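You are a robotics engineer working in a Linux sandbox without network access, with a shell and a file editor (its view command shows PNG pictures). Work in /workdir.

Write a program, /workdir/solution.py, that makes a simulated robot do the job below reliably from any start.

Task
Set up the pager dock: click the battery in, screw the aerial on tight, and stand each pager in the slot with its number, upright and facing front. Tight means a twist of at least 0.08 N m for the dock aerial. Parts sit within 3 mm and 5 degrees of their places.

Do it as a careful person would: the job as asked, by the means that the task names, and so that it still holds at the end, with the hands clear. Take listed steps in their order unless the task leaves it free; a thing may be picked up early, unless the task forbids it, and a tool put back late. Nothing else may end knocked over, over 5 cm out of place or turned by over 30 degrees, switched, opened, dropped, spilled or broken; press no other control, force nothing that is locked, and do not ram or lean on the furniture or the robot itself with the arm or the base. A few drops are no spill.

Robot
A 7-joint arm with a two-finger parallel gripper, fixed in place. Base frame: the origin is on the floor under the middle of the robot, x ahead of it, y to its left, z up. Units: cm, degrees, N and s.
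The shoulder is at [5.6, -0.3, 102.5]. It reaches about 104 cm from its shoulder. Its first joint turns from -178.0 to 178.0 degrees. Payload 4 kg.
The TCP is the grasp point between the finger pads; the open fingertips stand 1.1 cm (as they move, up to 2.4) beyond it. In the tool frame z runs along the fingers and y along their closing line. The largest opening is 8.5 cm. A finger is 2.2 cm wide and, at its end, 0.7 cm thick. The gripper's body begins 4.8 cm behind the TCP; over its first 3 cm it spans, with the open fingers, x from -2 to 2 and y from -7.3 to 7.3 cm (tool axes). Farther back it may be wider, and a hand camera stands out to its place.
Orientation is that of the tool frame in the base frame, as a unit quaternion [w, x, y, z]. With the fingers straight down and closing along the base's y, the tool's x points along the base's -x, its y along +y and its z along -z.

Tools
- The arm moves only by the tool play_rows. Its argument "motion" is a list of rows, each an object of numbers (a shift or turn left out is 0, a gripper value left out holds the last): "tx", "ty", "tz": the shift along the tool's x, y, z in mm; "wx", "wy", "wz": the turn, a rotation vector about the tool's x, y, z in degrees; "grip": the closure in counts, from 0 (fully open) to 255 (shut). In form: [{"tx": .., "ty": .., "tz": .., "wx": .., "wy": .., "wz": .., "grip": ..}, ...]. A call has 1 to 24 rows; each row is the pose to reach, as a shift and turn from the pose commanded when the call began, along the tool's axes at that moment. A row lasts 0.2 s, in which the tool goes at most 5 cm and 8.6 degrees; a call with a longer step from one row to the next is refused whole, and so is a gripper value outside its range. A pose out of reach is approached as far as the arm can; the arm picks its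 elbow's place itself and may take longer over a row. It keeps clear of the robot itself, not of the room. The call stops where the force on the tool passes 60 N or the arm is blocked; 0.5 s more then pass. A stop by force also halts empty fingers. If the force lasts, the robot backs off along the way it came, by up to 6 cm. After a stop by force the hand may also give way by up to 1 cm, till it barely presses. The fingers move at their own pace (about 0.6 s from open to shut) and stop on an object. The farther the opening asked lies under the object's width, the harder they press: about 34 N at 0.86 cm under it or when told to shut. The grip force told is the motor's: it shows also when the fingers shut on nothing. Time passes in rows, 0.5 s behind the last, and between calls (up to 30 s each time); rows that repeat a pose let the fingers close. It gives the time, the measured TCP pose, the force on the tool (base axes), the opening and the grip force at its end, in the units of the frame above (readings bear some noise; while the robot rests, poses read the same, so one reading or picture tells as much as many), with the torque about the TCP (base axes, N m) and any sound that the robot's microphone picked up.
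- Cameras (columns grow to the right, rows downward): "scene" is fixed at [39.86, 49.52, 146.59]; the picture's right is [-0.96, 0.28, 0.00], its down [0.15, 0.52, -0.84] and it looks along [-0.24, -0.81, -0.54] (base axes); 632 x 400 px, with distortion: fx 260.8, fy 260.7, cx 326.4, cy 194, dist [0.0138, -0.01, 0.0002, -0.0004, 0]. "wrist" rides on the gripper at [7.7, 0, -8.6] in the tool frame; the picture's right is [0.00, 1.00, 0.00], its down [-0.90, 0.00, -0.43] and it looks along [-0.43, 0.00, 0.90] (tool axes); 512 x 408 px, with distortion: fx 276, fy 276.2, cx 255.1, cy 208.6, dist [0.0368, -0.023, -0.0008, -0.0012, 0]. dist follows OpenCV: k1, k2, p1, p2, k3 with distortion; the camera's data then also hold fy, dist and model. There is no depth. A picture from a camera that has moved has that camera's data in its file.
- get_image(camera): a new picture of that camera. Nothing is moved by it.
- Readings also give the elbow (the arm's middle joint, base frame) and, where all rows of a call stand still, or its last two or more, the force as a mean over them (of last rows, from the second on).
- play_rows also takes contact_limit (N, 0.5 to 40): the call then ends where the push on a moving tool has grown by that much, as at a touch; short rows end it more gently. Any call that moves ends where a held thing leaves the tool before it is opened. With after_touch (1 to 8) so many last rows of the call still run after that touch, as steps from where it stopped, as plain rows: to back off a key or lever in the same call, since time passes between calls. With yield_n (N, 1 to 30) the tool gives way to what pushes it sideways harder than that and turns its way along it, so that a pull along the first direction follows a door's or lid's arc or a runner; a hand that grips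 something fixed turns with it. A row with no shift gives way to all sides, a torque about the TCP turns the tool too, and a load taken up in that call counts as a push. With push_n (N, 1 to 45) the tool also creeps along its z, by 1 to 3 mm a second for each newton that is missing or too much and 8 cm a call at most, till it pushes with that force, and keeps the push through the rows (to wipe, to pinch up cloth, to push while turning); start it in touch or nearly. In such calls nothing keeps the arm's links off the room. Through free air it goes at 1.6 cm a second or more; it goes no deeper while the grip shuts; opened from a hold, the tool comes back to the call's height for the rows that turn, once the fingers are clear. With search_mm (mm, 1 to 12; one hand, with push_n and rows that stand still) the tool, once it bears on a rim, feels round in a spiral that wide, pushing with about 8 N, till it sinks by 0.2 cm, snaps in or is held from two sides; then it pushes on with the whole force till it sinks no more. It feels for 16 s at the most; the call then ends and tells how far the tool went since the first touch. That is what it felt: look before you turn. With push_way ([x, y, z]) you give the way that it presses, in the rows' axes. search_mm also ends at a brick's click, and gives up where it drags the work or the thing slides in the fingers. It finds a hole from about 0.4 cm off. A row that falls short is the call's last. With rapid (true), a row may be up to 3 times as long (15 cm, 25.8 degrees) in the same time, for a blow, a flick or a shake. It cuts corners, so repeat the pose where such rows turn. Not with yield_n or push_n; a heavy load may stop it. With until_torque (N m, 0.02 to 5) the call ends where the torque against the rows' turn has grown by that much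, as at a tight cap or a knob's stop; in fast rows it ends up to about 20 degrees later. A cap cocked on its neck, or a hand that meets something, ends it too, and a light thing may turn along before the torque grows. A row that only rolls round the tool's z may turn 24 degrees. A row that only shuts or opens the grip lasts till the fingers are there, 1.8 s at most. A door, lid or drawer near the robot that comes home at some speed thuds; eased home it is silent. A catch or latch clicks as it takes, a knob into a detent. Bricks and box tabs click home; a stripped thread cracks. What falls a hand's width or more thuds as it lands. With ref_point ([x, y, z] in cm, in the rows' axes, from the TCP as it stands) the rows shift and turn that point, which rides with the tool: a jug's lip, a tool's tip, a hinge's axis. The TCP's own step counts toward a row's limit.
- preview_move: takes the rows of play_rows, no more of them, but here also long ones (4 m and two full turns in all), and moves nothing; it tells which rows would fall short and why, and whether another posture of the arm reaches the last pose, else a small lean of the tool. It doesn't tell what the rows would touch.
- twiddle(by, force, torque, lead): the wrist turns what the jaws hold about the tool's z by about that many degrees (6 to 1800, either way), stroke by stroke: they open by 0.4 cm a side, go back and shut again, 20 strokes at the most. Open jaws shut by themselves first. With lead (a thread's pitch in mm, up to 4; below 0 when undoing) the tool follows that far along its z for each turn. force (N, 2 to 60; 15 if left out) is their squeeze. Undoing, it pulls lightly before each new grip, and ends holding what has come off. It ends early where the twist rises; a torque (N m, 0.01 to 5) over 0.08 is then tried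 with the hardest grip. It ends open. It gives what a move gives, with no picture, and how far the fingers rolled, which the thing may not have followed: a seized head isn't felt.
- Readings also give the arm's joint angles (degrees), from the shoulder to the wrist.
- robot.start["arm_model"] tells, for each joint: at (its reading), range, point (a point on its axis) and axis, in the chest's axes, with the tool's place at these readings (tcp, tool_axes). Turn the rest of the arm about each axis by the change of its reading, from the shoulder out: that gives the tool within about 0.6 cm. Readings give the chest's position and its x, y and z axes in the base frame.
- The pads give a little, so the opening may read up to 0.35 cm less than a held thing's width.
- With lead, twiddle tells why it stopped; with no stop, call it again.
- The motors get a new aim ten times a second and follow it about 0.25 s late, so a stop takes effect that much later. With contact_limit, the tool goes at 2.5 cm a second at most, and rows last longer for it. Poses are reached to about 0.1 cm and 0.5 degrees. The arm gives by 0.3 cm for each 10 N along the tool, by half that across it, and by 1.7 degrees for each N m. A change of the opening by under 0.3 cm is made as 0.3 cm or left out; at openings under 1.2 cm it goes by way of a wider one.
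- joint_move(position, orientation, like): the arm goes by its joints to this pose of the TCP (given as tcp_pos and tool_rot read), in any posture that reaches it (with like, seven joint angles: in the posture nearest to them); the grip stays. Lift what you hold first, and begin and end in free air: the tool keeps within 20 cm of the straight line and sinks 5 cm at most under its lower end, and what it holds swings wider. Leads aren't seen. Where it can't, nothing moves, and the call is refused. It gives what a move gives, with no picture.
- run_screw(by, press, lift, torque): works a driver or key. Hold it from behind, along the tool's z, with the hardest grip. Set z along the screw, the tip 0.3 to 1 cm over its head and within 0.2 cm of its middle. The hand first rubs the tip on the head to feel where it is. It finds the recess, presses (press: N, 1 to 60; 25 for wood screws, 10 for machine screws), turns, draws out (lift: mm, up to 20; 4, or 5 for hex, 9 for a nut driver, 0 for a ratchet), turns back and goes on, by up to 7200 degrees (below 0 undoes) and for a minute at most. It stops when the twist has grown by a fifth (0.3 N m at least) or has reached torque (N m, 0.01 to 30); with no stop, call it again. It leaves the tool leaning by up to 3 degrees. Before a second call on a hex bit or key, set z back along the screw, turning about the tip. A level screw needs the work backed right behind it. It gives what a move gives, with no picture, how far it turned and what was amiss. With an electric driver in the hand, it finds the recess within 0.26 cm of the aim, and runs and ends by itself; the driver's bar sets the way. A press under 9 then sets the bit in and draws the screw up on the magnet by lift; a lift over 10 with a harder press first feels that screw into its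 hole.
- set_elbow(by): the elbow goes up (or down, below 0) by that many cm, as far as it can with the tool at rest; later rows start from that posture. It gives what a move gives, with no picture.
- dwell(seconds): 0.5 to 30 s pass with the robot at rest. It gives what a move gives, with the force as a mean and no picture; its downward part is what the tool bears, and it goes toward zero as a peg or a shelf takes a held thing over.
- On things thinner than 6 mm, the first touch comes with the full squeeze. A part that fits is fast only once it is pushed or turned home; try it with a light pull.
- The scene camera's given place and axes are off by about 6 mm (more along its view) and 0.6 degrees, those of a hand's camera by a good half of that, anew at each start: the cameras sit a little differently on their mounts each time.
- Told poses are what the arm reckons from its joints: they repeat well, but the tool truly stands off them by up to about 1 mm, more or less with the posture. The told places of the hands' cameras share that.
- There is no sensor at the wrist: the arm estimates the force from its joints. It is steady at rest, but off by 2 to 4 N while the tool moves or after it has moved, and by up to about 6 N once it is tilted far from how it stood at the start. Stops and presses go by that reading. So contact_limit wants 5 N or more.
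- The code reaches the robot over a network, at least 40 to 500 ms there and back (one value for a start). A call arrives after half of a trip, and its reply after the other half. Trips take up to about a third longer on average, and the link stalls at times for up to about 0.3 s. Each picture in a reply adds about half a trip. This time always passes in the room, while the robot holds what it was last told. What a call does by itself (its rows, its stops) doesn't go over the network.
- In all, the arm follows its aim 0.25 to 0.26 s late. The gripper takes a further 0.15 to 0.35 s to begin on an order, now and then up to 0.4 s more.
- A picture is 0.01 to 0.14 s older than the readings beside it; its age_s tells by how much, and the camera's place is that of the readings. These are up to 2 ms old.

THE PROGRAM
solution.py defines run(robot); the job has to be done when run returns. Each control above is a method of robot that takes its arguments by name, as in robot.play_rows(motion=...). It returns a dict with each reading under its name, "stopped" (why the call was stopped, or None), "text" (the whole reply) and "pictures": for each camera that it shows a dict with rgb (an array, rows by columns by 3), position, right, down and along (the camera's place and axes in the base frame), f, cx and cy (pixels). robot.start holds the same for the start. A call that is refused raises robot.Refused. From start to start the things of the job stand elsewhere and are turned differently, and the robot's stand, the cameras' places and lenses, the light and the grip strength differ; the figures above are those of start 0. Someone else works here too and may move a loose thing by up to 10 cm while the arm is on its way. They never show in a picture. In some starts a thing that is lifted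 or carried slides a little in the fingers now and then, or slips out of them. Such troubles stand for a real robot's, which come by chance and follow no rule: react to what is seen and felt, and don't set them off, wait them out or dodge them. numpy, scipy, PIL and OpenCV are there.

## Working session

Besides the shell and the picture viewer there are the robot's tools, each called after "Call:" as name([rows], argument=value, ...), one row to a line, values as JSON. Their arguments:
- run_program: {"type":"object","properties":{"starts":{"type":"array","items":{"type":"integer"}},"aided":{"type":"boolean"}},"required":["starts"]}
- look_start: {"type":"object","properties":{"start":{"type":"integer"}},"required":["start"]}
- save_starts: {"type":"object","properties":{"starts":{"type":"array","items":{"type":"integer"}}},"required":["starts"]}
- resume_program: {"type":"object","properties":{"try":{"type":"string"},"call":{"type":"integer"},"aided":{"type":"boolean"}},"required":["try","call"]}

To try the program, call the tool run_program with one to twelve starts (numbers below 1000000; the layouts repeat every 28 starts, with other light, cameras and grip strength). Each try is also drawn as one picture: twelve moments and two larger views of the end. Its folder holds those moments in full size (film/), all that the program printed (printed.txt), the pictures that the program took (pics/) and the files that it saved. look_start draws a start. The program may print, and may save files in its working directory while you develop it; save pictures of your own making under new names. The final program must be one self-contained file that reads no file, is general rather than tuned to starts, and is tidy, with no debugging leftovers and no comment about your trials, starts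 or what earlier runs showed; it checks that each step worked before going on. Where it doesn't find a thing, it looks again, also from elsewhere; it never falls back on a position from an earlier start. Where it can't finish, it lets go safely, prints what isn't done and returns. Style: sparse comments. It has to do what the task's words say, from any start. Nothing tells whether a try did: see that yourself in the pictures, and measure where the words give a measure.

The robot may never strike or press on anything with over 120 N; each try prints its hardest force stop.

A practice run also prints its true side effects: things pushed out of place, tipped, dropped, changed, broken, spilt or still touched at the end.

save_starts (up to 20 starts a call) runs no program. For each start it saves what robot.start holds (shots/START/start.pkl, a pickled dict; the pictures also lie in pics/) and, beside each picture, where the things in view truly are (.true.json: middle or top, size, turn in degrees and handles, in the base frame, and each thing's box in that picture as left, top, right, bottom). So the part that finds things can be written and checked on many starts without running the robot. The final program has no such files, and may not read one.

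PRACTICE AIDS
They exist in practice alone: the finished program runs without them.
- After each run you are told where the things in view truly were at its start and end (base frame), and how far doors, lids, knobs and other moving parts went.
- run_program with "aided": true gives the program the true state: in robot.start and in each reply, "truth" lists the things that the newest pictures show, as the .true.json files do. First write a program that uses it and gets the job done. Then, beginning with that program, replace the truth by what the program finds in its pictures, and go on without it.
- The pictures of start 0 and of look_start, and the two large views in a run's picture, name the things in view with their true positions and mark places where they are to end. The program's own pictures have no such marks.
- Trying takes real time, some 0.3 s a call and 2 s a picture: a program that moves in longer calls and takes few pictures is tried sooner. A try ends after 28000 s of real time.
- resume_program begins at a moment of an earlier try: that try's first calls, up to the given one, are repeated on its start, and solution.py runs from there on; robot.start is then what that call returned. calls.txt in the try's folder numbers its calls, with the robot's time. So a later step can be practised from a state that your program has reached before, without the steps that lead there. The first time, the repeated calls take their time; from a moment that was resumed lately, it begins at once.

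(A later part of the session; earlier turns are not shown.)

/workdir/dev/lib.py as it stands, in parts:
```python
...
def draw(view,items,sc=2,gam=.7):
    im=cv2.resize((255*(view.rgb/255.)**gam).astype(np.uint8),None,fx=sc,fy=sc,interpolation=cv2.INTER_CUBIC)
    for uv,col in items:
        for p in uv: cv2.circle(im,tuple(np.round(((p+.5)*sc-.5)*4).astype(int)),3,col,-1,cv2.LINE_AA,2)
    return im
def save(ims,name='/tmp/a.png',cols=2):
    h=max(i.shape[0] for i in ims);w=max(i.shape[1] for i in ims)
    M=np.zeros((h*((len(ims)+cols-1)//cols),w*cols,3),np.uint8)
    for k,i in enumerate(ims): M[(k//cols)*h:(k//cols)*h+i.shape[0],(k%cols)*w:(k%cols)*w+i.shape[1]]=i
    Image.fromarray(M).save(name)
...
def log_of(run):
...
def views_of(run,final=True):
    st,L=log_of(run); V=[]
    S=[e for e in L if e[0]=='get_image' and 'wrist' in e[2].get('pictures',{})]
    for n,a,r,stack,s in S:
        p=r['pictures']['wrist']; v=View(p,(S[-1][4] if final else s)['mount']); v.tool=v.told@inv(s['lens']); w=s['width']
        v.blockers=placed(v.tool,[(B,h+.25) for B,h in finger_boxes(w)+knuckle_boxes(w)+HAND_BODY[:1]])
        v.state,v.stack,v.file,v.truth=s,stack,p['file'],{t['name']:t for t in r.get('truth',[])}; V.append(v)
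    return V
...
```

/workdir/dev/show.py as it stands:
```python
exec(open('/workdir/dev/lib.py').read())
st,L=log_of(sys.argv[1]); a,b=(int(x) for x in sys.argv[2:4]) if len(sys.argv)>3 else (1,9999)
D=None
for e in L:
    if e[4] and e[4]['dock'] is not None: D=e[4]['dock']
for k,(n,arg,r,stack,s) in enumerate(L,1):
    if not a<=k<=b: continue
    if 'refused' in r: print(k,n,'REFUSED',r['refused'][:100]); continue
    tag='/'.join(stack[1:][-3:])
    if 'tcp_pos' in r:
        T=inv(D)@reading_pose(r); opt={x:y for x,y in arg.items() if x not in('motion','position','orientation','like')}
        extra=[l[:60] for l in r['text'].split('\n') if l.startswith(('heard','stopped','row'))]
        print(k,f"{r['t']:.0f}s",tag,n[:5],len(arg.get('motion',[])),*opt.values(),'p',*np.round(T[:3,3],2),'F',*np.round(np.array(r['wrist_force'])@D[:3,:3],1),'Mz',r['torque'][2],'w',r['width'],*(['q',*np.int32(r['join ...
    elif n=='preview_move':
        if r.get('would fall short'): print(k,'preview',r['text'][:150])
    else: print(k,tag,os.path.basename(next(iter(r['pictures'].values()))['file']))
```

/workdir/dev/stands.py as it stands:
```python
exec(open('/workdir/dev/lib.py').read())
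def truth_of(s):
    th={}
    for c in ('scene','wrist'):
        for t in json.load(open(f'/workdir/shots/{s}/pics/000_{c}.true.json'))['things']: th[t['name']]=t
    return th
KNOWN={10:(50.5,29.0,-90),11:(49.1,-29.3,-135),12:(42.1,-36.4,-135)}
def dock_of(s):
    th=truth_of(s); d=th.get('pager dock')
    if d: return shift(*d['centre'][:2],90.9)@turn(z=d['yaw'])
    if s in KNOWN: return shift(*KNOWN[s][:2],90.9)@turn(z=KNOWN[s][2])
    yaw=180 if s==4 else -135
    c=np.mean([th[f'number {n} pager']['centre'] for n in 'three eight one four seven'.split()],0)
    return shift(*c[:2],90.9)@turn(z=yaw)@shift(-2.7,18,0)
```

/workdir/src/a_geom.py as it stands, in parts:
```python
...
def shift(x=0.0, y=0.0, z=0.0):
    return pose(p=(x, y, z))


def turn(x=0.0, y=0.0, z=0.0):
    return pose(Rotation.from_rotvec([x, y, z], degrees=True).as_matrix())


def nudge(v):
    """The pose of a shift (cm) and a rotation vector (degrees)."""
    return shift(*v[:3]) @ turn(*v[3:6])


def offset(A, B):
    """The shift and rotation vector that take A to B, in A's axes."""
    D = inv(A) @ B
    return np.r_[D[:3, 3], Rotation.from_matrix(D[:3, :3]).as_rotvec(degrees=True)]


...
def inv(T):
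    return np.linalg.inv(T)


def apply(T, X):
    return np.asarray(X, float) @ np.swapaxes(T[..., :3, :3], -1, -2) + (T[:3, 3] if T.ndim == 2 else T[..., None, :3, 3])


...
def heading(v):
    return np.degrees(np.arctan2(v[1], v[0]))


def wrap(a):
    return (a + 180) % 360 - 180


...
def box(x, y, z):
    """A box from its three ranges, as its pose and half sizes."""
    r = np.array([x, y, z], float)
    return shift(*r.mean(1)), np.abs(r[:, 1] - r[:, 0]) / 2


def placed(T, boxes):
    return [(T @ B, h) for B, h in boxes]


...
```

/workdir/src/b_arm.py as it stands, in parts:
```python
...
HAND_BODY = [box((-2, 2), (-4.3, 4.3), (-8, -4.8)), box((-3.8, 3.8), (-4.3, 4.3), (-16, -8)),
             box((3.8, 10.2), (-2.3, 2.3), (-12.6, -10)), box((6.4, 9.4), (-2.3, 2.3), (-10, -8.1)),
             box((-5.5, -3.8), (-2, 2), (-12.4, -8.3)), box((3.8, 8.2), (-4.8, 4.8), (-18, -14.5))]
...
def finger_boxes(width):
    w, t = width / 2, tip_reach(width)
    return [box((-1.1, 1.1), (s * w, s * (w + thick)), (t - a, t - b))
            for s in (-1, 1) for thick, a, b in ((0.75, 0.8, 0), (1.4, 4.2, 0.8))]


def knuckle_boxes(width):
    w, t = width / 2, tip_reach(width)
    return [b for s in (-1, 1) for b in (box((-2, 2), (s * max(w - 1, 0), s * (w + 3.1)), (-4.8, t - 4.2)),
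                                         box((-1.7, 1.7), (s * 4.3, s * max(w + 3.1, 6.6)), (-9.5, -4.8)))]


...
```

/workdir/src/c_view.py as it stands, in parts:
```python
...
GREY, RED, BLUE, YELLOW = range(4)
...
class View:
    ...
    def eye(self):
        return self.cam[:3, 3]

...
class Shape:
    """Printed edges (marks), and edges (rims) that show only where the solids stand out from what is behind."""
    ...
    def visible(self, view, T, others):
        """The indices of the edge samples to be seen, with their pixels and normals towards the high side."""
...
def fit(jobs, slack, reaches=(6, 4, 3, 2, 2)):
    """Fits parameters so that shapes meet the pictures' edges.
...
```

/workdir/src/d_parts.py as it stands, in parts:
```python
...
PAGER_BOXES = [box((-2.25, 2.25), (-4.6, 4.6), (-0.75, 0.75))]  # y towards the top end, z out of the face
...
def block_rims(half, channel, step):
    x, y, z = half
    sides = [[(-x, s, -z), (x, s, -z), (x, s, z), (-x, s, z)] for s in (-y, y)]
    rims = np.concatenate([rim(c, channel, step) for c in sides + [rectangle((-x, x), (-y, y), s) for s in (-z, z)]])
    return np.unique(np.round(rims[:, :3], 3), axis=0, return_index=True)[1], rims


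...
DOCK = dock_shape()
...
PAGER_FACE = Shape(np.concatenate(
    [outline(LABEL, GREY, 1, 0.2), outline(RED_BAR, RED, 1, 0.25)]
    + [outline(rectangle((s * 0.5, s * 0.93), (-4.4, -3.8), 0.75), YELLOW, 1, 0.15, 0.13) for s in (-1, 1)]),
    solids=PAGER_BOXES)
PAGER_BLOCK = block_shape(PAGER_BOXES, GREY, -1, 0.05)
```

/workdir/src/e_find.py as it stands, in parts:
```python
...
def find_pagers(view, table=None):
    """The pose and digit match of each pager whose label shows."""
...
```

View /tmp/a.png

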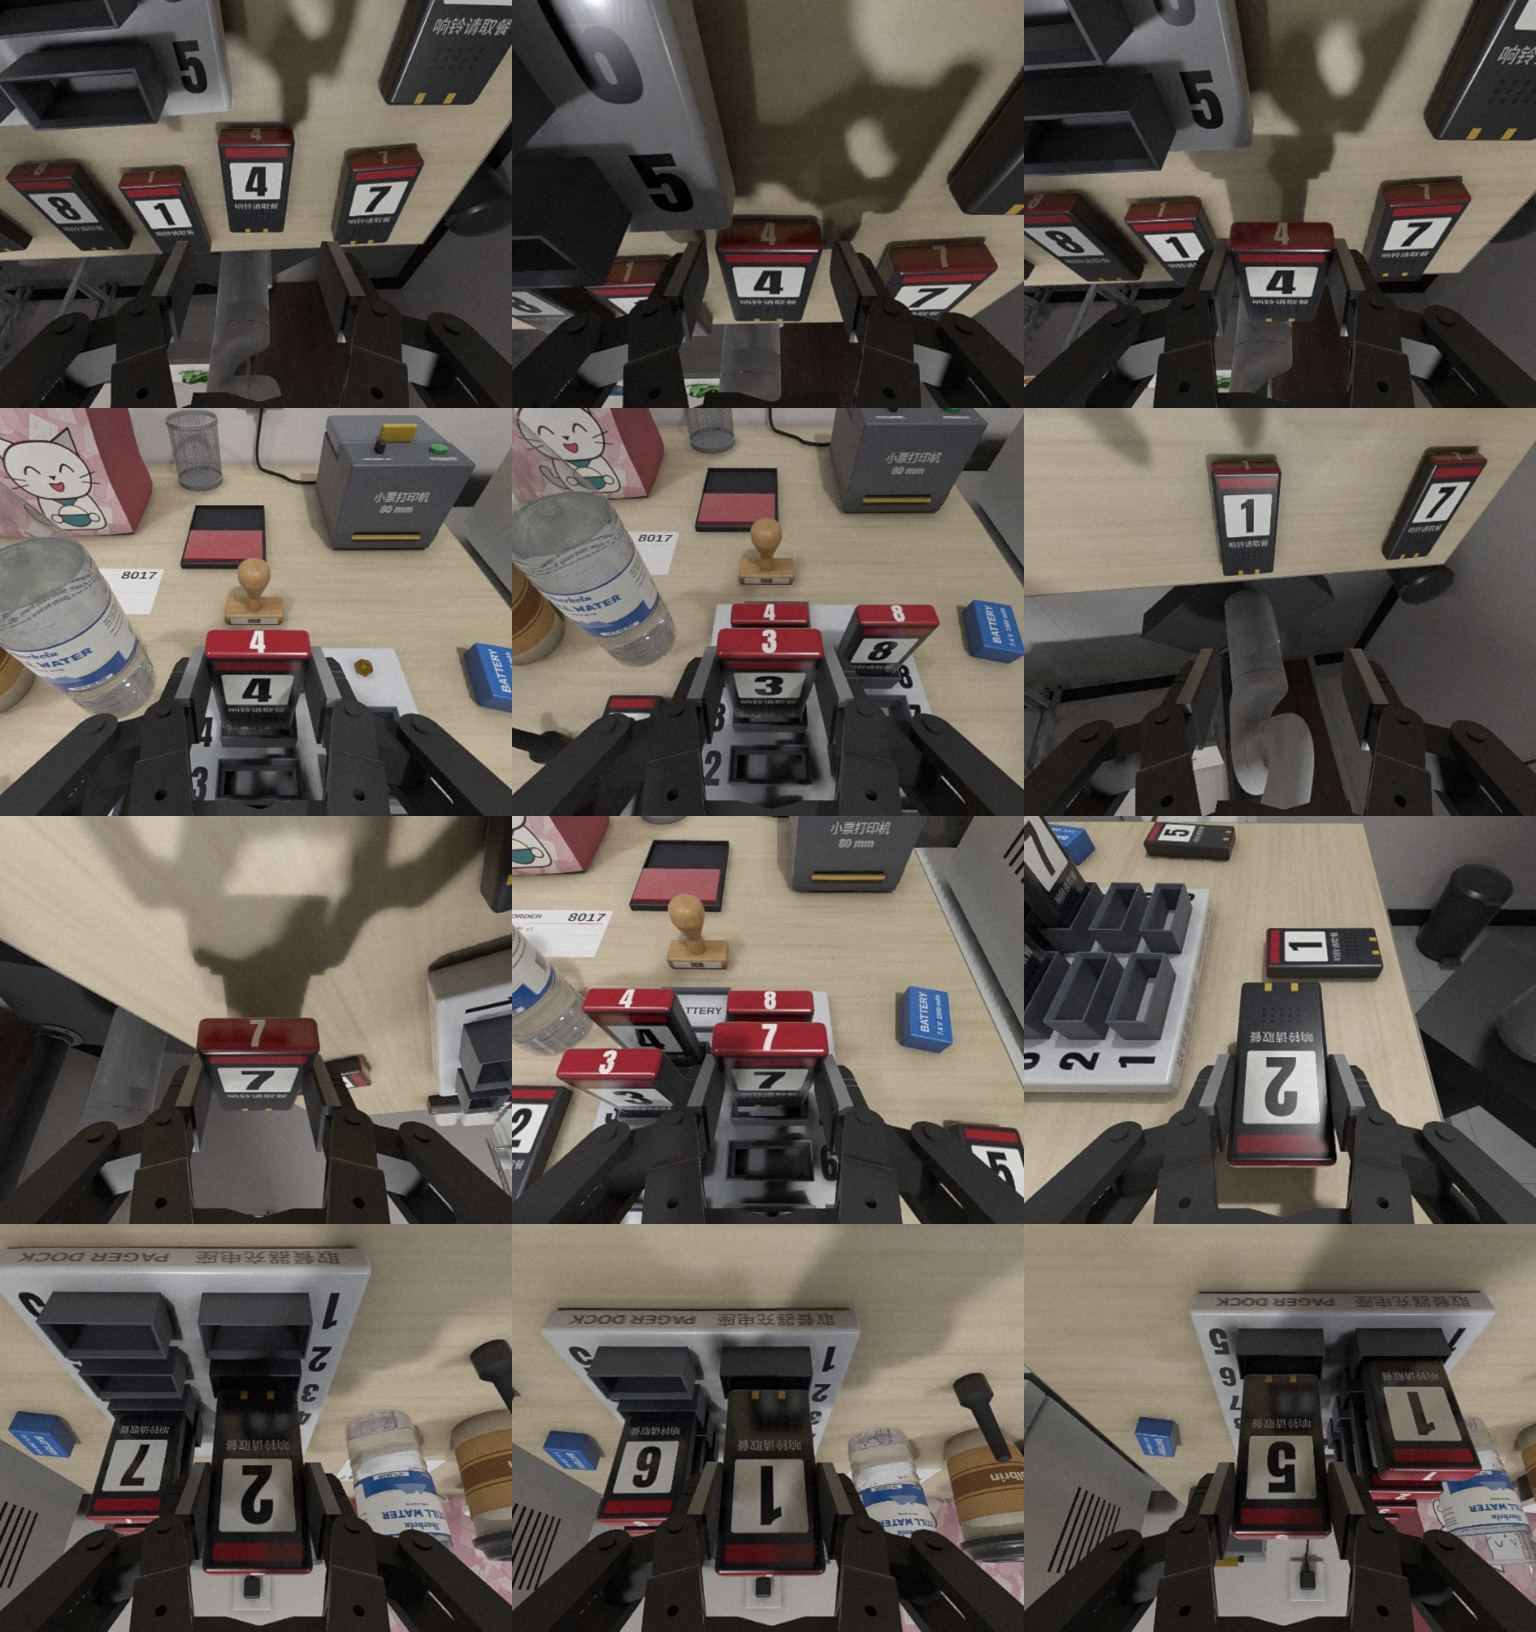

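```bash
cd /workdir && cat > /tmp/t.py <<'EOF'
exec(open('/workdir/dev/lib.py').read())
st,L=log_of('015')
last={}
D=shift(45.6,-32.9,90.9)@turn(z=-135)
for k,(n,a,r,stack,s) in enumerate(L,1):
    for t in r.get('truth',[]):
        if 'centre' not in t: continue
        c=np.round(apply(inv(D),t['centre']),1); key=t['name']
        if key=='lid': continue
        if key in last and np.linalg.norm(c-last[key][0])>0.15: print(k,last[key][1],'/'.join(stack[-3:]),key,last[key][0],c,round(wrap(t['yaw']+135)),t.get('tilt'))
        last[key]=(c,k)
EOF
python /tmp/t.py | cut -c1-150 | head -70; python dev/show.py 015 92 135 q | cut -c1-170
```

```text
39 38 pick/glide/<genexpr> number four pager [  9.7 -16.9   0.8] [  9.7 -16.9   4.7] -4 90
42 41 travel/glide/<genexpr> number four pager [  9.7 -16.9   4.7] [-3.7  2.4 11.5] 0 0
43 42 offer/glide/<genexpr> number four pager [-3.7  2.4 11.5] [-3.7  2.3  9.5] 0 0
45 44 lower/glide/<genexpr> number four pager [-3.7  2.3  9.5] [-3.7  2.4  6.8] 0 0
59 58 pick/glide/<genexpr> number eight pager [ -4.2 -18.6   0.8] [ -4.2 -18.5   4.8] -1 90
62 61 travel/glide/<genexpr> number eight pager [ -4.2 -18.5   4.8] [ 3.5  2.4 11.6] 0 0
64 63 offer/glide/<genexpr> number eight pager [ 3.5  2.4 11.6] [3.5 2.3 9.5] 0 0
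66 65 lower/glide/<genexpr> number eight pager [3.5 2.3 9.6] [3.6 2.3 6.8] 0 0
81 80 pick/glide/<genexpr> number three pager [-13.7 -18.2   0.8] [-13.7 -18.2   4.8] 6 90
84 83 travel/glide/<genexpr> number three pager [-13.7 -18.2   4.8] [-3.7 -1.  11.6] 0 1
86 85 offer/glide/<genexpr> number three pager [-3.7 -1.  11.6] [-3.7 -1.1  9.6] 0 1
88 87 lower/glide/<genexpr> number three pager [-3.7 -1.1  9.6] [-3.7 -1.   6.8] 0 0
113 112 pick/glide/<genexpr> number seven pager [ 18.1 -19.2   0.8] [ 18.1 -19.2   4.5] 1 89
116 115 travel/glide/<genexpr> number seven pager [ 18.1 -19.2   4.5] [-10.8 -18.6   3. ] 60 87
119 118 lower/glide/<genexpr> number seven pager [-10.7 -18.5   3. ] [-10.7 -18.6   0.9] 60 87
120 119 put_down/let_go/grip number seven pager [-10.7 -18.6   0.9] [-10.7 -18.6   0.7] 60 90
141 140 pick/glide/<genexpr> number seven pager [-10.7 -18.7   0.8] [-10.7 -18.6   4.8] 60 90
144 143 travel/glide/<genexpr> number seven pager [-10.7 -18.6   4.7] [ 3.5 -0.8 11. ] 0 2
146 145 offer/glide/<genexpr> number seven pager [ 3.5 -0.8 11. ] [ 3.5 -0.8  9. ] 1 2
148 147 lower/glide/<genexpr> number seven pager [ 3.5 -0.8  9. ] [ 3.5 -0.6  9. ] 1 2
150 149 stand_pager/let_go/grip number seven pager [ 3.5 -0.6  9. ] [ 3.5 -1.   6.8] 0 1
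163 162 pick/glide/<genexpr> number two pager [-14.8  -3.5   0.8] [-14.9  -3.6   4.8] 0 90
166 165 travel/glide/<genexpr> number two pager [-14.9  -3.6   4.8] [ -8.6 -16.5   3.8] 90 90
168 167 lower/glide/<genexpr> number two pager [ -8.6 -16.5   3.8] [ -8.7 -16.5   0.8] 91 90
183 182 pick/glide/<genexpr> number two pager [ -8.7 -16.5   0.8] [ -8.7 -16.5   4.8] 91 90
186 185 travel/glide/<genexpr> number two pager [ -8.6 -16.5   4.8] [ -6.3 -11.2   9.6] 48 50
187 186 travel/glide/<genexpr> number two pager [ -6.3 -11.2   9.6] [-3.7 -4.4 11.6] 0 0
189 188 offer/glide/<genexpr> number two pager [-3.7 -4.4 11.6] [-3.7 -4.5  9.7] 0 0
191 190 lower/glide/<genexpr> number two pager [-3.7 -4.5  9.7] [-3.7 -4.4  8.5] 0 0
193 192 stand_pager/let_go/grip number two pager [-3.7 -4.4  8.5] [-3.7 -4.5  6.8] 0 0
207 206 pick/glide/<genexpr> number six pager [-24.8 -13.2   0.8] [-24.8 -13.2   4.8] -29 90
210 209 travel/glide/<genexpr> number six pager [-24.8 -13.2   4.7] [-21.5 -16.5   3.8] -90 90
212 211 lower/glide/<genexpr> number six pager [-21.5 -16.5   3.8] [-21.6 -16.5   0.8] -90 90
224 223 pick/glide/<genexpr> number six pager [-21.5 -16.5   0.8] [-21.6 -16.5   4.8] -90 90
227 226 travel/glide/<genexpr> number six pager [-21.6 -16.5   4.7] [-11.4 -12.1  23.1] -55 57
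228 227 travel/glide/<genexpr> number six pager [-11.4 -12.1  23.1] [ 3.5 -4.5 11.6] 0 0
229 228 offer/glide/<genexpr> number six pager [ 3.5 -4.5 11.6] [ 3.5 -4.5  9.6] 0 0
231 230 lower/glide/<genexpr> number six pager [ 3.5 -4.5  9.6] [ 3.5 -4.4  6.8] 0 0
244 243 fetch/pick/grip number one pager [  2.8 -19.7   0.7] [  2.7 -19.8   0.8] 1 90
245 244 pick/glide/<genexpr> number one pager [  2.7 -19.8   0.8] [  2.7 -19.8   4.8] 1 90
248 247 travel/glide/<genexpr> number one pager [  2.7 -19.8   4.8] [  4.  -20.8   3.8] -60 90
250 249 lower/glide/<genexpr> number one pager [  4.  -20.8   3.8] [  4.  -20.8   0.8] -60 90
262 261 fetch/pick/grip number one pager [  4.  -20.8   0.7] [  3.9 -20.7   0.8] -60 90
263 262 pick/glide/<genexpr> number one pager [  3.9 -20.7   0.8] [  3.9 -20.7   4.8] -60 90
266 265 travel/glide/<genexpr> number one pager [  3.9 -20.7   4.7] [-3.7 -7.9 11.6] 0 0
267 266 offer/glide/<genexpr> number one pager [-3.7 -7.9 11.6] [-3.7 -7.8  9.6] 0 0
269 268 lower/glide/<genexpr> number one pager [-3.7 -7.8  9.6] [-3.7 -7.9  6.8] 0 0
286 285 pick/glide/<genexpr> number five pager [19.2 -6.3  0.8] [19.2 -6.4  4.8] -5 90
289 288 travel/glide/<genexpr> number five pager [19.2 -6.4  4.7] [  8.2 -16.4   3.2] -90 90
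291 290 lower/glide/<genexpr> number five pager [  8.2 -16.4   3.2] [  8.3 -16.5   0.8] -90 90
303 302 fetch/pick/grip number five pager [  8.3 -16.5   0.7] [  8.2 -16.4   0.8] -90 90
304 303 pick/glide/<genexpr> number five pager [  8.2 -16.4   0.8] [  8.3 -16.5   4.8] -89 90
307 306 travel/glide/<genexpr> number five pager [  8.2 -16.4   4.8] [ 3.5 -7.4 11.6] 0 1
308 307 offer/glide/<genexpr> number five pager [ 3.5 -7.4 11.6] [ 3.5 -7.4  9.6] 0 0
310 309 lower/glide/<genexpr> number five pager [ 3.5 -7.4  9.6] [ 3.5 -7.2  9. ] 0 0
312 311 stand_pager/let_go/grip number five pager [ 3.5 -7.2  9. ] [  3.6 -11.5   3.7] 2 128
313 312 let_go/glide/<genexpr> number five pager [  3.6 -11.5   3.7] [  4.6 -13.1   3. ] -6 120
92 look 110_wrist.png
94 153s travel/glide/<genexpr> play_ 17 p 2.38 -17.39 15.09 F -1.8 -0.1 1.3 Mz 0.11 w 5.81 q 5 46 84 79 159 -111 -143
95 155s pick/travel/ease_elbow set_e 0 12 p 2.37 -17.38 15.11 F -1.8 -2.5 0.2 Mz 0.18 w 5.81 q -4 32 51 78 172 -106 -165
96 156s fetch/pick/grip play_ 1 p 2.37 -17.38 15.11 F -1.8 -2.4 0.1 Mz 0.17 w 5.81 q -4 32 51 78 172 -106 -165
97 fetch/pick/look 116_wrist.png
98 158s pick/glide/<genexpr> play_ 3 p 2.42 -17.46 20.14 F -2.4 -2.5 -1.6 Mz 0.08 w 5.81 q 0 34 64 71 170 -115 -158
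100 161s travel/glide/<genexpr> play_ 12 p 2.67 -26.51 23.19 F -1.1 -2.7 1.2 Mz -0.1 w 5.81 q 68 38 161 114 149 -85 -131
101 163s look_at/travel/ease_elbow set_e 0 12 p 2.73 -26.49 23.18 F 0.4 -3.8 1.4 Mz 0.15 w 5.81 q 94 32 166 114 160 -75 -150
102 pick/look_at/look 122_wrist.png
104 166s travel/glide/<genexpr> play_ 13 p 18.21 -19.51 9.65 F -0.2 -1.8 1.6 Mz 0.12 w 5.81 q 53 3 134 119 165 -52 -134
105 167s pick/travel/ease_elbow set_e 0 12 p 18.18 -19.53 9.63 F -0.4 -1.8 1.6 Mz 0.12 w 5.81 q 53 3 134 119 165 -52 -134
106 168s pick/pick/grip play_ 1 p 18.18 -19.53 9.63 F -0.2 -1.8 1.6 Mz 0.13 w 5.81 q 53 3 134 119 165 -52 -134
107 pick/pick/look 127_wrist.png
108 171s lower/glide/<genexpr> play_ 10 8 p 18.01 -19.54 4.69 F -1.8 -0.6 -0.1 Mz 0.1 w 5.81 q 54 -3 130 125 171 -40 -140
109 pick/pick/look 129_wrist.png
110 174s lower/glide/<genexpr> play_ 11 8 p 18.15 -19.49 2.55 F -1.6 -3.1 -1.0 Mz 0.17 w 5.81 q 58 -6 133 127 174 -34 -143
111 pick/pick/look 132_wrist.png
112 176s pick/pick/grip play_ 1 p 18.18 -19.48 2.57 F -1.6 -3.1 -1.4 Mz 0.0 w 4.49 q 58 -6 133 127 175 -35 -144
113 178s pick/glide/<genexpr> play_ 5 p 18.16 -19.51 6.59 F -0.9 -4.7 -0.4 Mz -0.15 w 4.49 q 54 0 132 122 169 -45 -138
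114 pick/pick/look 135_wrist.png
116 182s travel/glide/<genexpr> play_ 17 p -10.59 -18.71 5.62 F -1.1 -2.3 0.5 Mz -0.04 w 4.49 q 96 -7 123 120 175 -44 -134
117 183s put_down/travel/ease_elbow set_e 0 12 p -10.57 -18.7 5.62 F -0.9 -2.5 0.4 Mz -0.06 w 4.49 q 96 -7 123 120 175 -44 -134
118 fetch/put_down/look 139_wrist.png
119 187s lower/glide/<genexpr> play_ 16 6 p -10.51 -18.72 3.52 F -1.0 -3.3 0.3 Mz -0.02 w 4.49 q 106 -9 133 122 176 -40 -134 stopped in row 14: the force on the tool chan
120 188s put_down/let_go/grip play_ 1 p -10.51 -18.72 3.52 F -0.9 -3.3 -0.2 Mz -0.01 w 5.78 q 106 -9 133 122 176 -40 -134
121 190s let_go/glide/<genexpr> play_ 7 p -10.54 -18.76 10.48 F 0.8 -3.0 -0.8 Mz -0.11 w 5.78 q 100 -1 131 114 168 -55 -128
122 preview would fall short: row 2, 3, 4 (row 2: joint 3, 5 at its end (1 is at the shoulder); short by 2.0 cm and 42.0 degrees; another posture of the arm reach
123 191s travel/glide/<genexpr> play_ 1 p -10.51 -18.76 10.47 F 1.3 -2.7 0.5 Mz -0.01 w 5.78 q 100 -1 131 114 167 -55 -127
124 204s travel/change_posture/swing_to joint 0 p -12.56 -17.54 10.5 F 1.5 -3.1 -2.6 Mz 0.14 w 5.78 q 6 36 25 75 4 101 33
125 204s travel/glide/<genexpr> play_ 1 p -12.63 -17.61 10.59 F 1.7 -2.8 -2.9 Mz 0.09 w 5.81 q 6 36 25 75 4 101 32
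126 205s fetch/pick/grip play_ 1 p -12.63 -17.61 10.59 F 1.7 -2.7 -3.0 Mz 0.07 w 5.81 q 6 36 25 75 4 101 32
127 fetch/pick/look 150_wrist.png
128 207s pick/glide/<genexpr> play_ 3 p -12.58 -17.62 15.51 F 0.3 -2.0 -2.6 Mz -0.11 w 5.81 q 6 34 25 68 5 109 34
130 211s travel/glide/<genexpr> play_ 16 p -10.79 -26.69 18.2 F 0.4 -3.4 1.2 Mz -0.03 w 5.78 q 21 -16 9 117 26 67 -65
131 pick/look_at/look 154_wrist.png
133 215s travel/glide/<genexpr> play_ 16 p -12.48 -17.5 9.52 F 0.4 0.1 -1.1 Mz -0.02 w 5.78 q 6 36 24 76 4 100 32
134 216s pick/pick/grip play_ 1 p -12.49 -17.52 9.54 F 0.4 0.1 -1.1 Mz -0.03 w 5.78 q 6 36 24 76 4 100 32
135 pick/pick/look 159_wrist.png
```

```bash
cd /workdir && (OMP_NUM_THREADS=1 OPENBLAS_NUM_THREADS=1 python dev/plan_all.py > /tmp/plan_all.txt 2>&1 &) ; cat > /tmp/t.py <<'EOF'
exec(open('/workdir/dev/lib.py').read())
V=views_of('015'); sv=[v for v in V if 'survey' in v.stack]; s=[v for v in V if 'survey' not in v.stack][0].state
D=s['dock']; print(D[:3,3],heading(D[:3,0]))
for v in sv:
    print(v.file[-13:],v.stack[2:4],[(int(d.argmax()+1),round(float(d.max()),2),*np.round(apply(inv(D),T[:3,3]),1).tolist(),int(np.degrees(np.arccos(np.clip(T[2,2],-1,1))))) for T,d in find_pagers(v,s['table'])])
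for k,T in s['parts'].items(): print(k,np.round(offset(D,T),2))
EOF
python /tmp/t.py
```

```text
[ 45.68672222 -32.86233817  90.81140067] -134.8789117657445
005_wrist.png ['look'] [(3, 0.97, -13.8, -18.3, 0.8, 0), (2, 0.97, -14.8, -3.6, 0.8, 0)]
008_wrist.png ['look'] [(5, 0.98, 19.3, -6.3, 0.8, 0), (2, 0.97, -14.8, -3.6, 0.8, 0), (8, 0.98, -4.2, -18.6, 0.8, 0), (3, 0.94, -13.8, -18.3, 0.8, 0)]
010_wrist.png ['look'] [(8, 0.98, -4.3, -18.9, 1.2, 25), (5, 0.97, 19.3, -6.3, 0.8, 0), (2, 0.97, -14.8, -3.6, 0.8, 0), (6, 0.98, -24.9, -13.2, 0.8, 0), (1, 0.82, 2.8, -18.4, 6.8, 45)]
015_wrist.png ['look'] [(4, 0.98, 9.8, -16.9, 0.8, 0), (2, 0.97, -14.7, -3.6, 0.8, 0), (6, 0.97, -24.8, -13.2, 0.8, 0)]
017_wrist.png ['look'] [(5, 0.98, 19.4, -6.3, 0.8, 0), (2, 0.98, -14.8, -3.6, 0.8, 0), (3, 0.96, -13.7, -18.3, 0.8, 0)]
021_wrist.png ['look'] [(1, 0.97, 2.6, -19.8, 0.8, 0), (5, 0.97, 19.2, -6.3, 0.8, 0), (2, 0.97, -14.9, -3.6, 0.8, 0)]
023_wrist.png ['look'] [(4, 0.97, 9.6, -16.9, 0.8, 0), (5, 0.97, 19.2, -6.3, 0.8, 0), (2, 0.98, -14.9, -3.6, 0.8, 0)]
027_wrist.png ['look'] [(2, 0.97, -14.9, -3.5, 0.8, 0)]
031_wrist.png ['look'] [(1, 0.99, 2.8, -19.9, 0.8, 0), (8, 0.99, -4.2, -18.7, 0.8, 0), (5, 0.97, 19.3, -6.3, 0.8, 0)]
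034_wrist.png ['look'] [(4, 0.98, 9.9, -16.9, 0.8, 0), (5, 0.97, 19.4, -6.3, 0.8, 0)]
battery [17.69  7.61  1.08  0.    0.   76.95]
aerial [-2.0180e+01 -2.9900e+00 -2.0000e-02  0.0000e+00  0.0000e+00  1.3488e+02]
pager 1 [  2.67 -19.81   0.75   0.     0.     0.91]
pager 2 [-14.81  -3.58   0.75   0.     0.    -0.67]
pager 3 [-13.77 -18.27   0.75   0.     0.     6.29]
pager 4 [  9.75 -16.9    0.75   0.     0.    -4.4 ]
pager 5 [19.29 -6.32  0.75  0.    0.   -4.47]
pager 6 [-24.87 -13.21   0.75   0.     0.   -28.58]
pager 7 [  2.71 -18.47   6.76 -43.73 -12.55   0.8 ]
pager 8 [ -4.22 -18.63   0.75   0.     0.    -0.59]
```

```bash
cd /workdir && cat > /tmp/t.py <<'EOF'
exec(open('/workdir/dev/lib.py').read())
V=views_of('015'); ims=[]
for v in V:
    if 'offer' in v.stack and v.file[-13:-10] in ('053','172','263','347'):
        s=v.state; T=v.tool@inv(s['hold'])
        others=[b for k,P in s['parts'].items() if 'pager' in k and k!=s['held'] for b in placed(P,PAGER_BOXES)]
        a=PAGER_FACE.visible(v,T,[])[1]; b=PAGER_BLOCK.visible(v,T,[])[1]; c=DOCK.visible(v,s['dock'],others+placed(T,PAGER_BOXES))[1]
        im=draw(v,[(a,(0,255,0)),(b,(255,255,0)),(c,(0,255,255))],sc=3,gam=.5)
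        y0=600 if v.file[-13:-10] in ('053','172') else 150
        ims.append(im[y0:y0+(624 if y0>200 else 900),450:1100])
save(ims,cols=2)
EOF
python /tmp/t.py
```

```text
(no output)
```

View /tmp/a.png

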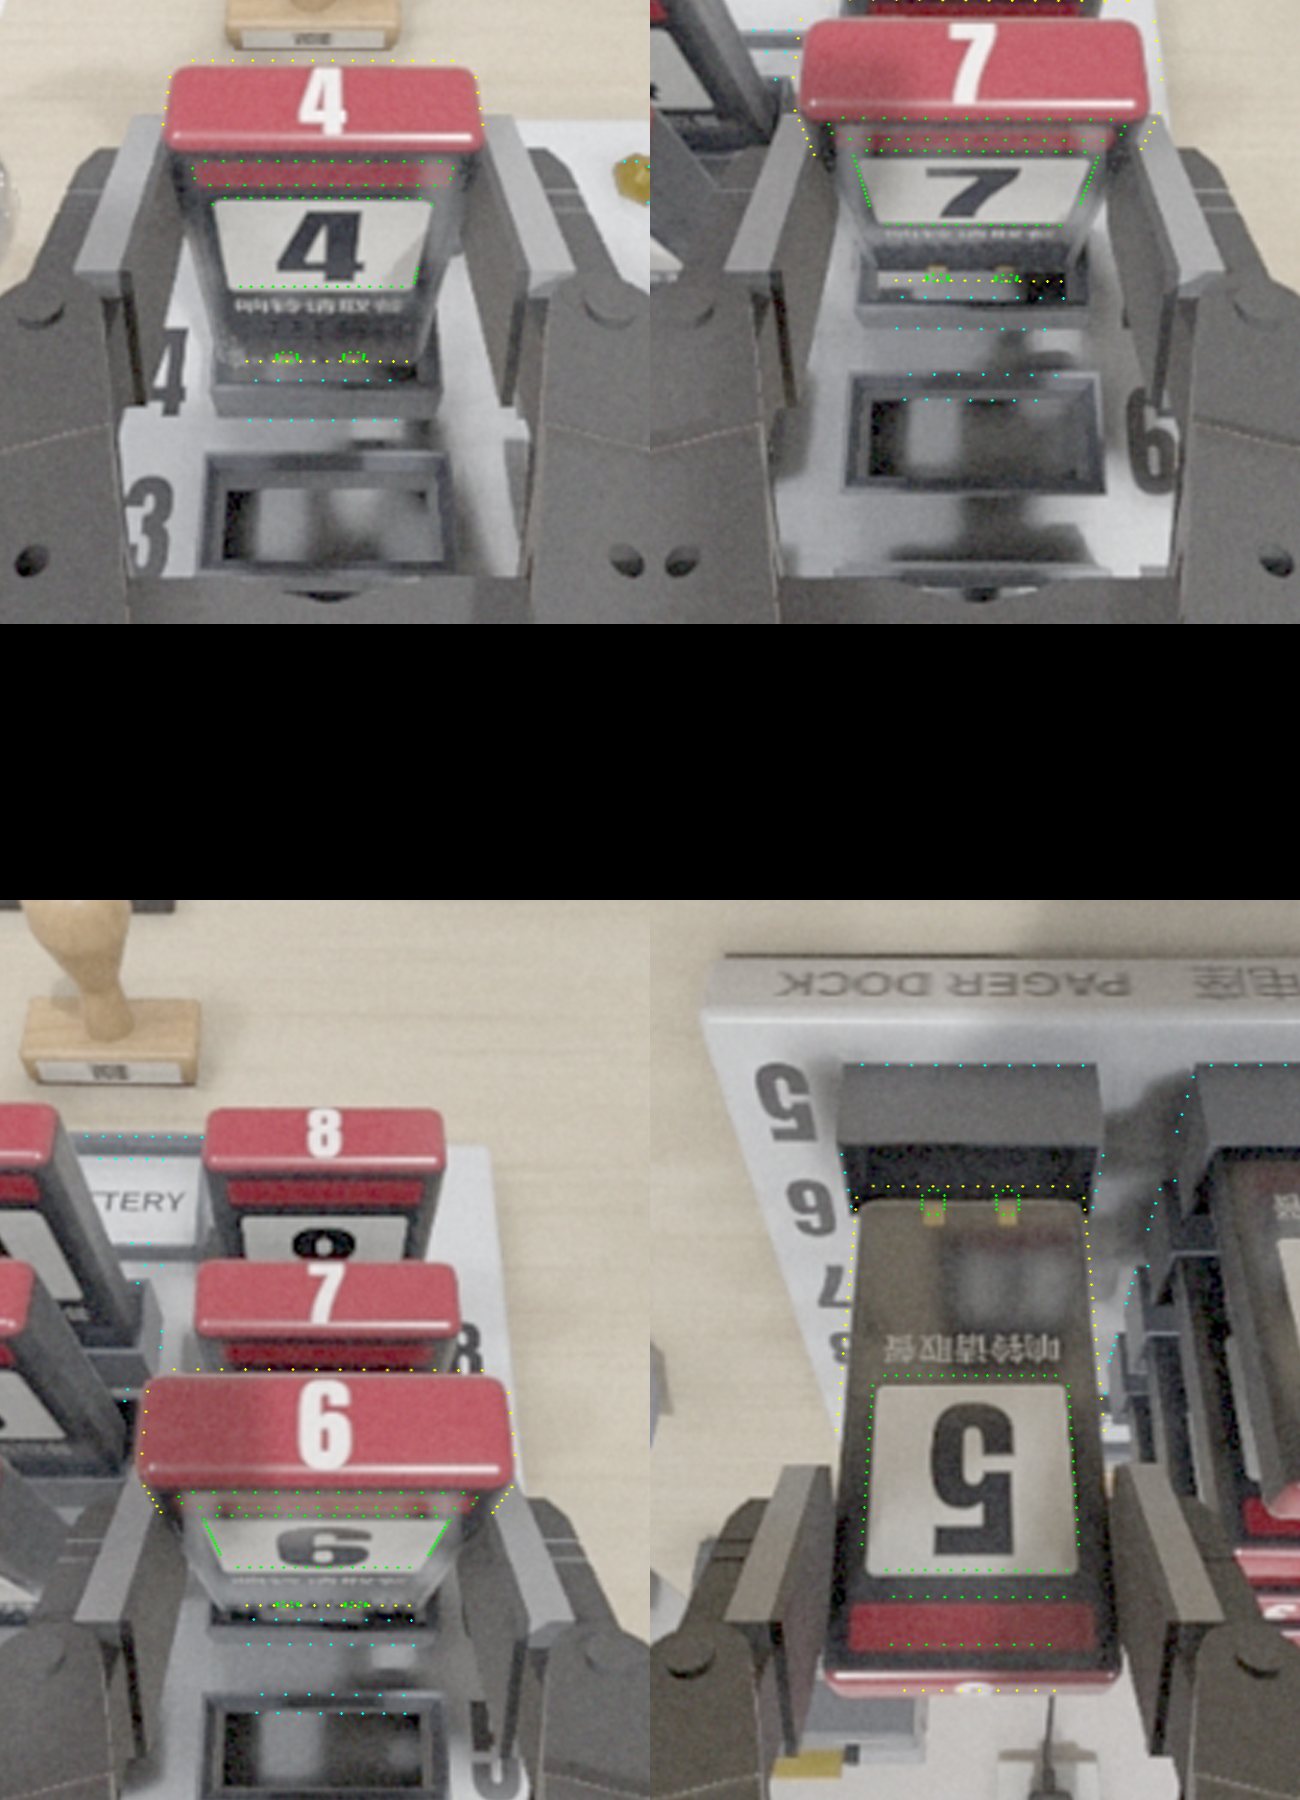

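```bash
cd /workdir && cat /tmp/plan_all.txt; cat > /tmp/t.py <<'EOF'
exec(open('/workdir/dev/lib.py').read())
V=views_of('015'); ims=[]
np.set_printoptions(suppress=True,linewidth=200)
CAP=[box((-2.25,2.25),(4.3,4.6),(-.75,.75))]
i,r=block_rims(CAP[0][1]-.04,RED,.25); r=r[i]; r[:,1]+=4.45
CAPS=Shape(None,r,[(CAP[0][0],CAP[0][1]-.04)],1)
def multi(v,shapes,T,slack,reaches=(8,5,3,2,2)):
    used=np.flatnonzero(slack); sp=np.eye(6)[used]
    x,share=fit([(v,sh,(),lambda x:(T@nudge(x@sp),v.cam)) for sh in shapes],np.array(slack)[used],reaches)
    return T@nudge(x@sp),share
for v in V:
    s=v.state
    if s['held']:
        T=v.tool@inv(s['hold']); v.blockers=placed(v.tool,[(B,h) for B,h in finger_boxes(4.5)+knuckle_boxes(4.5)+HAND_BODY[:1]])
        o=[]
        for shapes in ([PAGER_FACE],[PAGER_FACE,CAPS]):
            F,share=multi(v,shapes,T,(.1,.5,.5,5,0,1))
            d=offset(T,F); b=apply(inv(T)@F,(0,-4.6,0))-(0,-4.6,0)
            o.append(f"{np.round(d[[0,1,2,3,5]],2)} bot {np.round(b[[0,2]],2)} {share:.2f}")
        e=apply(inv(T),v.eye)
        print(v.file[-13:-10],s['held'][-1],v.stack[-2][:5],np.round(e[1:]),*o)
EOF
python /tmp/t.py
```

```text
0 b:12>12 a:30>30 4:25>65 8:25>65 3:25>65 7:25>65 2:15>15@-18,-16 25>65 6:0>0@-24,-10 25>65 1:25>65 5:0>0@14,-16 30>60 15s
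1 b:12>12@16,8 12>12 a:62>35@-22,-4 15>15 4:25>65 8:25>65 3:25>65 7:25>65 2:15>15@-15,-18 30>60 6:30>60 1:35>55 5:0>0@18,-6 35>55 22s
2 b:22>22 a:30>30 4:25>65 8: !!found no way 3:25>65 7:25>65 2:15>15@-12,-20 25>65 6:25>65 1:25>65 5:15>15@14,-14 25>65 12s
3 b:12>12 a:30>30 4:25>65 8:25>65 3:25>65 7:25>65 2:15>15@-14,-18 30>60 6:0>0@-21,-16 30>60 1:35>55 5:0>0@12,-16 35>55 14s
048 4 pick [14.  7.] [-0.01 -0.07  0.03 -0.48 -0.4 ] bot [-0.04  0.07] 1.00 [-0.01 -0.12  0.02 -0.63 -0.41] bot [-0.04  0.07] 0.81
053 4 offer [14.  7.] [-0.01 -0.11  0.01 -0.48 -0.34] bot [-0.03  0.05] 0.92 [-0.01 -0.14  0.01 -0.59 -0.3 ] bot [-0.03  0.05] 0.74
056 4 stand [14.  7.] [-0.   -0.11  0.03 -0.69 -0.2 ] bot [-0.02  0.08] 0.80 [-0.   -0.14  0.02 -0.77 -0.2 ] bot [-0.02  0.08] 0.64
072 8 pick [15.  6.] [ 0.01 -0.03  0.06 -0.39 -0.57] bot [-0.04  0.09] 0.97 [ 0.01 -0.06  0.05 -0.45 -0.58] bot [-0.04  0.09] 0.80
078 8 offer [15.  6.] [ 0.01 -0.1   0.03 -0.5  -0.66] bot [-0.05  0.07] 0.88 [ 0.01 -0.11  0.03 -0.5  -0.6 ] bot [-0.04  0.07] 0.72
081 8 stand [15.  6.] [ 0.01 -0.05  0.05 -0.44 -0.5 ] bot [-0.03  0.09] 0.79 [ 0.02 -0.07  0.05 -0.48 -0.4 ] bot [-0.02  0.09] 0.64
098 3 pick [15.  6.] [ 0.03 -0.05  0.03 -0.69 -0.35] bot [0.   0.09] 0.97 [ 0.03 -0.07  0.03 -0.81 -0.35] bot [0.01 0.09] 0.77
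104 3 offer [15.  6.] [ 0.04 -0.11  0.01 -0.74 -0.28] bot [0.01 0.07] 0.82 [ 0.04 -0.11  0.01 -0.76 -0.26] bot [0.02 0.07] 0.74
107 3 stand [15.  6.] [ 0.04 -0.07  0.02 -0.71 -0.29] bot [0.01 0.08] 0.80 [ 0.04 -0.08  0.02 -0.73 -0.3 ] bot [0.01 0.08] 0.67
135 7 pick [ 5. 12.] [ 0.07 -0.07 -0.2  -0.61 -0.19] bot [ 0.06 -0.15] 0.97 [ 0.07 -0.06 -0.2   0.34 -0.24] bot [ 0.05 -0.22] 0.86
139 7 put_d [ 5. 12.] [ 0.08 -0.06 -0.69  1.78 -0.04] bot [ 0.08 -0.84] 0.95 [ 0.08 -0.07 -0.71  1.52 -0.06] bot [ 0.07 -0.83] 0.85
166 7 pick [13.  5.] [-0.02 -0.08  0.04 -0.41  0.1 ] bot [-0.02  0.07] 0.98 [-0.02 -0.13  0.03 -0.5   0.12] bot [-0.01  0.07] 0.83
172 7 offer [13.  5.] [-0.02 -0.66 -0.22  1.35  0.1 ] bot [-0.01 -0.33] 0.91 [-0.02 -0.65 -0.22  1.33  0.21] bot [-0.   -0.32] 0.73
174 7 stand [13.  5.] [-0.02 -0.67 -0.22  1.31 -0.05] bot [-0.03 -0.33] 0.88 [-0.02 -0.66 -0.22  1.29  0.15] bot [-0.01 -0.32] 0.71
190 2 pick [ 2. 12.] [-0.04 -0.06  0.08  0.77  0.41] bot [-0.01  0.02] 0.91 [-0.04 -0.05  0.1   0.67  0.43] bot [-0.    0.05] 0.74
194 2 put_d [ 2. 12.] [-0.05 -0.06  0.11  0.42  0.4 ] bot [-0.01  0.08] 0.93 [-0.04 -0.06  0.1   1.45  0.38] bot [-0.01 -0.01] 0.74
213 2 pick [ 5. 13.] [-0.03  0.06  0.04 -0.47 -0.14] bot [-0.05  0.08] 0.94 [-0.03  0.07  0.05 -0.37 -0.15] bot [-0.05  0.08] 0.88
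219 2 offer [ 5. 13.] [-0.04  0.06  0.02 -0.49 -0.16] bot [-0.05  0.06] 0.98 [-0.03  0.1   0.08  0.62 -0.28] bot [-0.05  0.03] 0.88
222 2 stand [ 5. 13.] [-0.03  0.06  0.03 -0.82  0.03] bot [-0.03  0.1 ] 0.84 [-0.01  0.1   0.1   0.49 -0.08] bot [-0.02  0.06] 0.71
239 6 pick [ 8. 11.] [ 0.01 -0.05  0.02 -1.13  0.08] bot [0.01 0.11] 0.97 [ 0.01 -0.04  0.04 -0.97  0.08] bot [0.01 0.12] 0.78
242 6 put_d [ 8. 11.] [ 0.01 -0.05  0.03 -1.01  0.08] bot [0.01 0.11] 0.93 [ 0.01 -0.03  0.05 -0.73  0.04] bot [0.01 0.11] 0.81
257 6 pick [14.  4.] [-0.03 -0.03  0.08 -0.37  0.1 ] bot [-0.02  0.11] 0.88 [-0.03 -0.05  0.07 -0.31  0.13] bot [-0.02  0.09] 0.70
263 6 offer [14.  4.] [-0.03 -0.08  0.07 -0.38 -0.05] bot [-0.03  0.1 ] 0.79 [-0.03 -0.08  0.06 -0.23 -0.02] bot [-0.03  0.08] 0.72
265 6 stand [14.  4.] [-0.03 -0.1   0.06 -0.35 -0.  ] bot [-0.03  0.09] 0.79 [-0.03 -0.1   0.06 -0.3  -0.09] bot [-0.04  0.08] 0.72
280 1 pick [ 8. 11.] [-0.01 -0.08  0.05 -0.89 -0.  ] bot [-0.01  0.12] 0.98 [-0.01 -0.06  0.06 -0.74 -0.02] bot [-0.02  0.12] 0.77
283 1 put_d [ 8. 11.] [-0.01 -0.08  0.04 -0.93  0.1 ] bot [-0.    0.11] 0.93 [-0.01 -0.06  0.05 -0.64  0.06] bot [-0.01  0.1 ] 0.80
300 1 pick [ 5. 13.] [-0.02  0.05  0.11 -1.27  0.13] bot [-0.01  0.22] 0.96 [-0.02  0.08  0.13 -0.17  0.02] bot [-0.02  0.14] 0.90
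304 1 offer [ 5. 13.] [-0.02  0.06  0.11 -0.58  0.08] bot [-0.02  0.16] 0.99 [-0.    0.11  0.21  0.8   0.03] bot [-0.    0.15] 0.83
306 1 stand [ 5. 13.] [-0.02  0.04  0.13 -2.32  0.25] bot [0.   0.32] 0.78 [-0.02  0.05  0.13 -1.92  0.26] bot [0.   0.29] 0.58
324 5 pick [ 8. 11.] [-0.02 -0.05  0.03 -1.02  0.17] bot [-0.01  0.11] 0.97 [-0.02 -0.02  0.05 -0.75  0.15] bot [-0.01  0.11] 0.79
327 5 put_d [ 8. 11.] [-0.02 -0.05 -0.47 -0.85  0.15] bot [-0.   -0.41] 0.97 [-0.02 -0.03 -0.46 -0.66  0.15] bot [-0.   -0.41] 0.79
343 5 pick [ 7. 13.] [-0.02 -0.06 -0.44 -1.41  0.24] bot [ 0.   -0.33] 0.94 [-0.02 -0.06 -0.43 -1.47  0.23] bot [ 0.   -0.32] 0.66
347 5 offer [ 7. 13.] [-0.02 -0.04 -0.4  -1.01  0.28] bot [ 0.   -0.32] 0.97 [-0.02 -0.03 -0.39 -0.66  0.3 ] bot [ 0.01 -0.33] 0.83
349 5 stand [ 7. 13.] [-0.02 -0.05 -0.41 -1.27  0.21] bot [-0.01 -0.31] 0.97 [-0.02 -0.04 -0.39 -0.89  0.21] bot [-0.01 -0.32] 0.80
```

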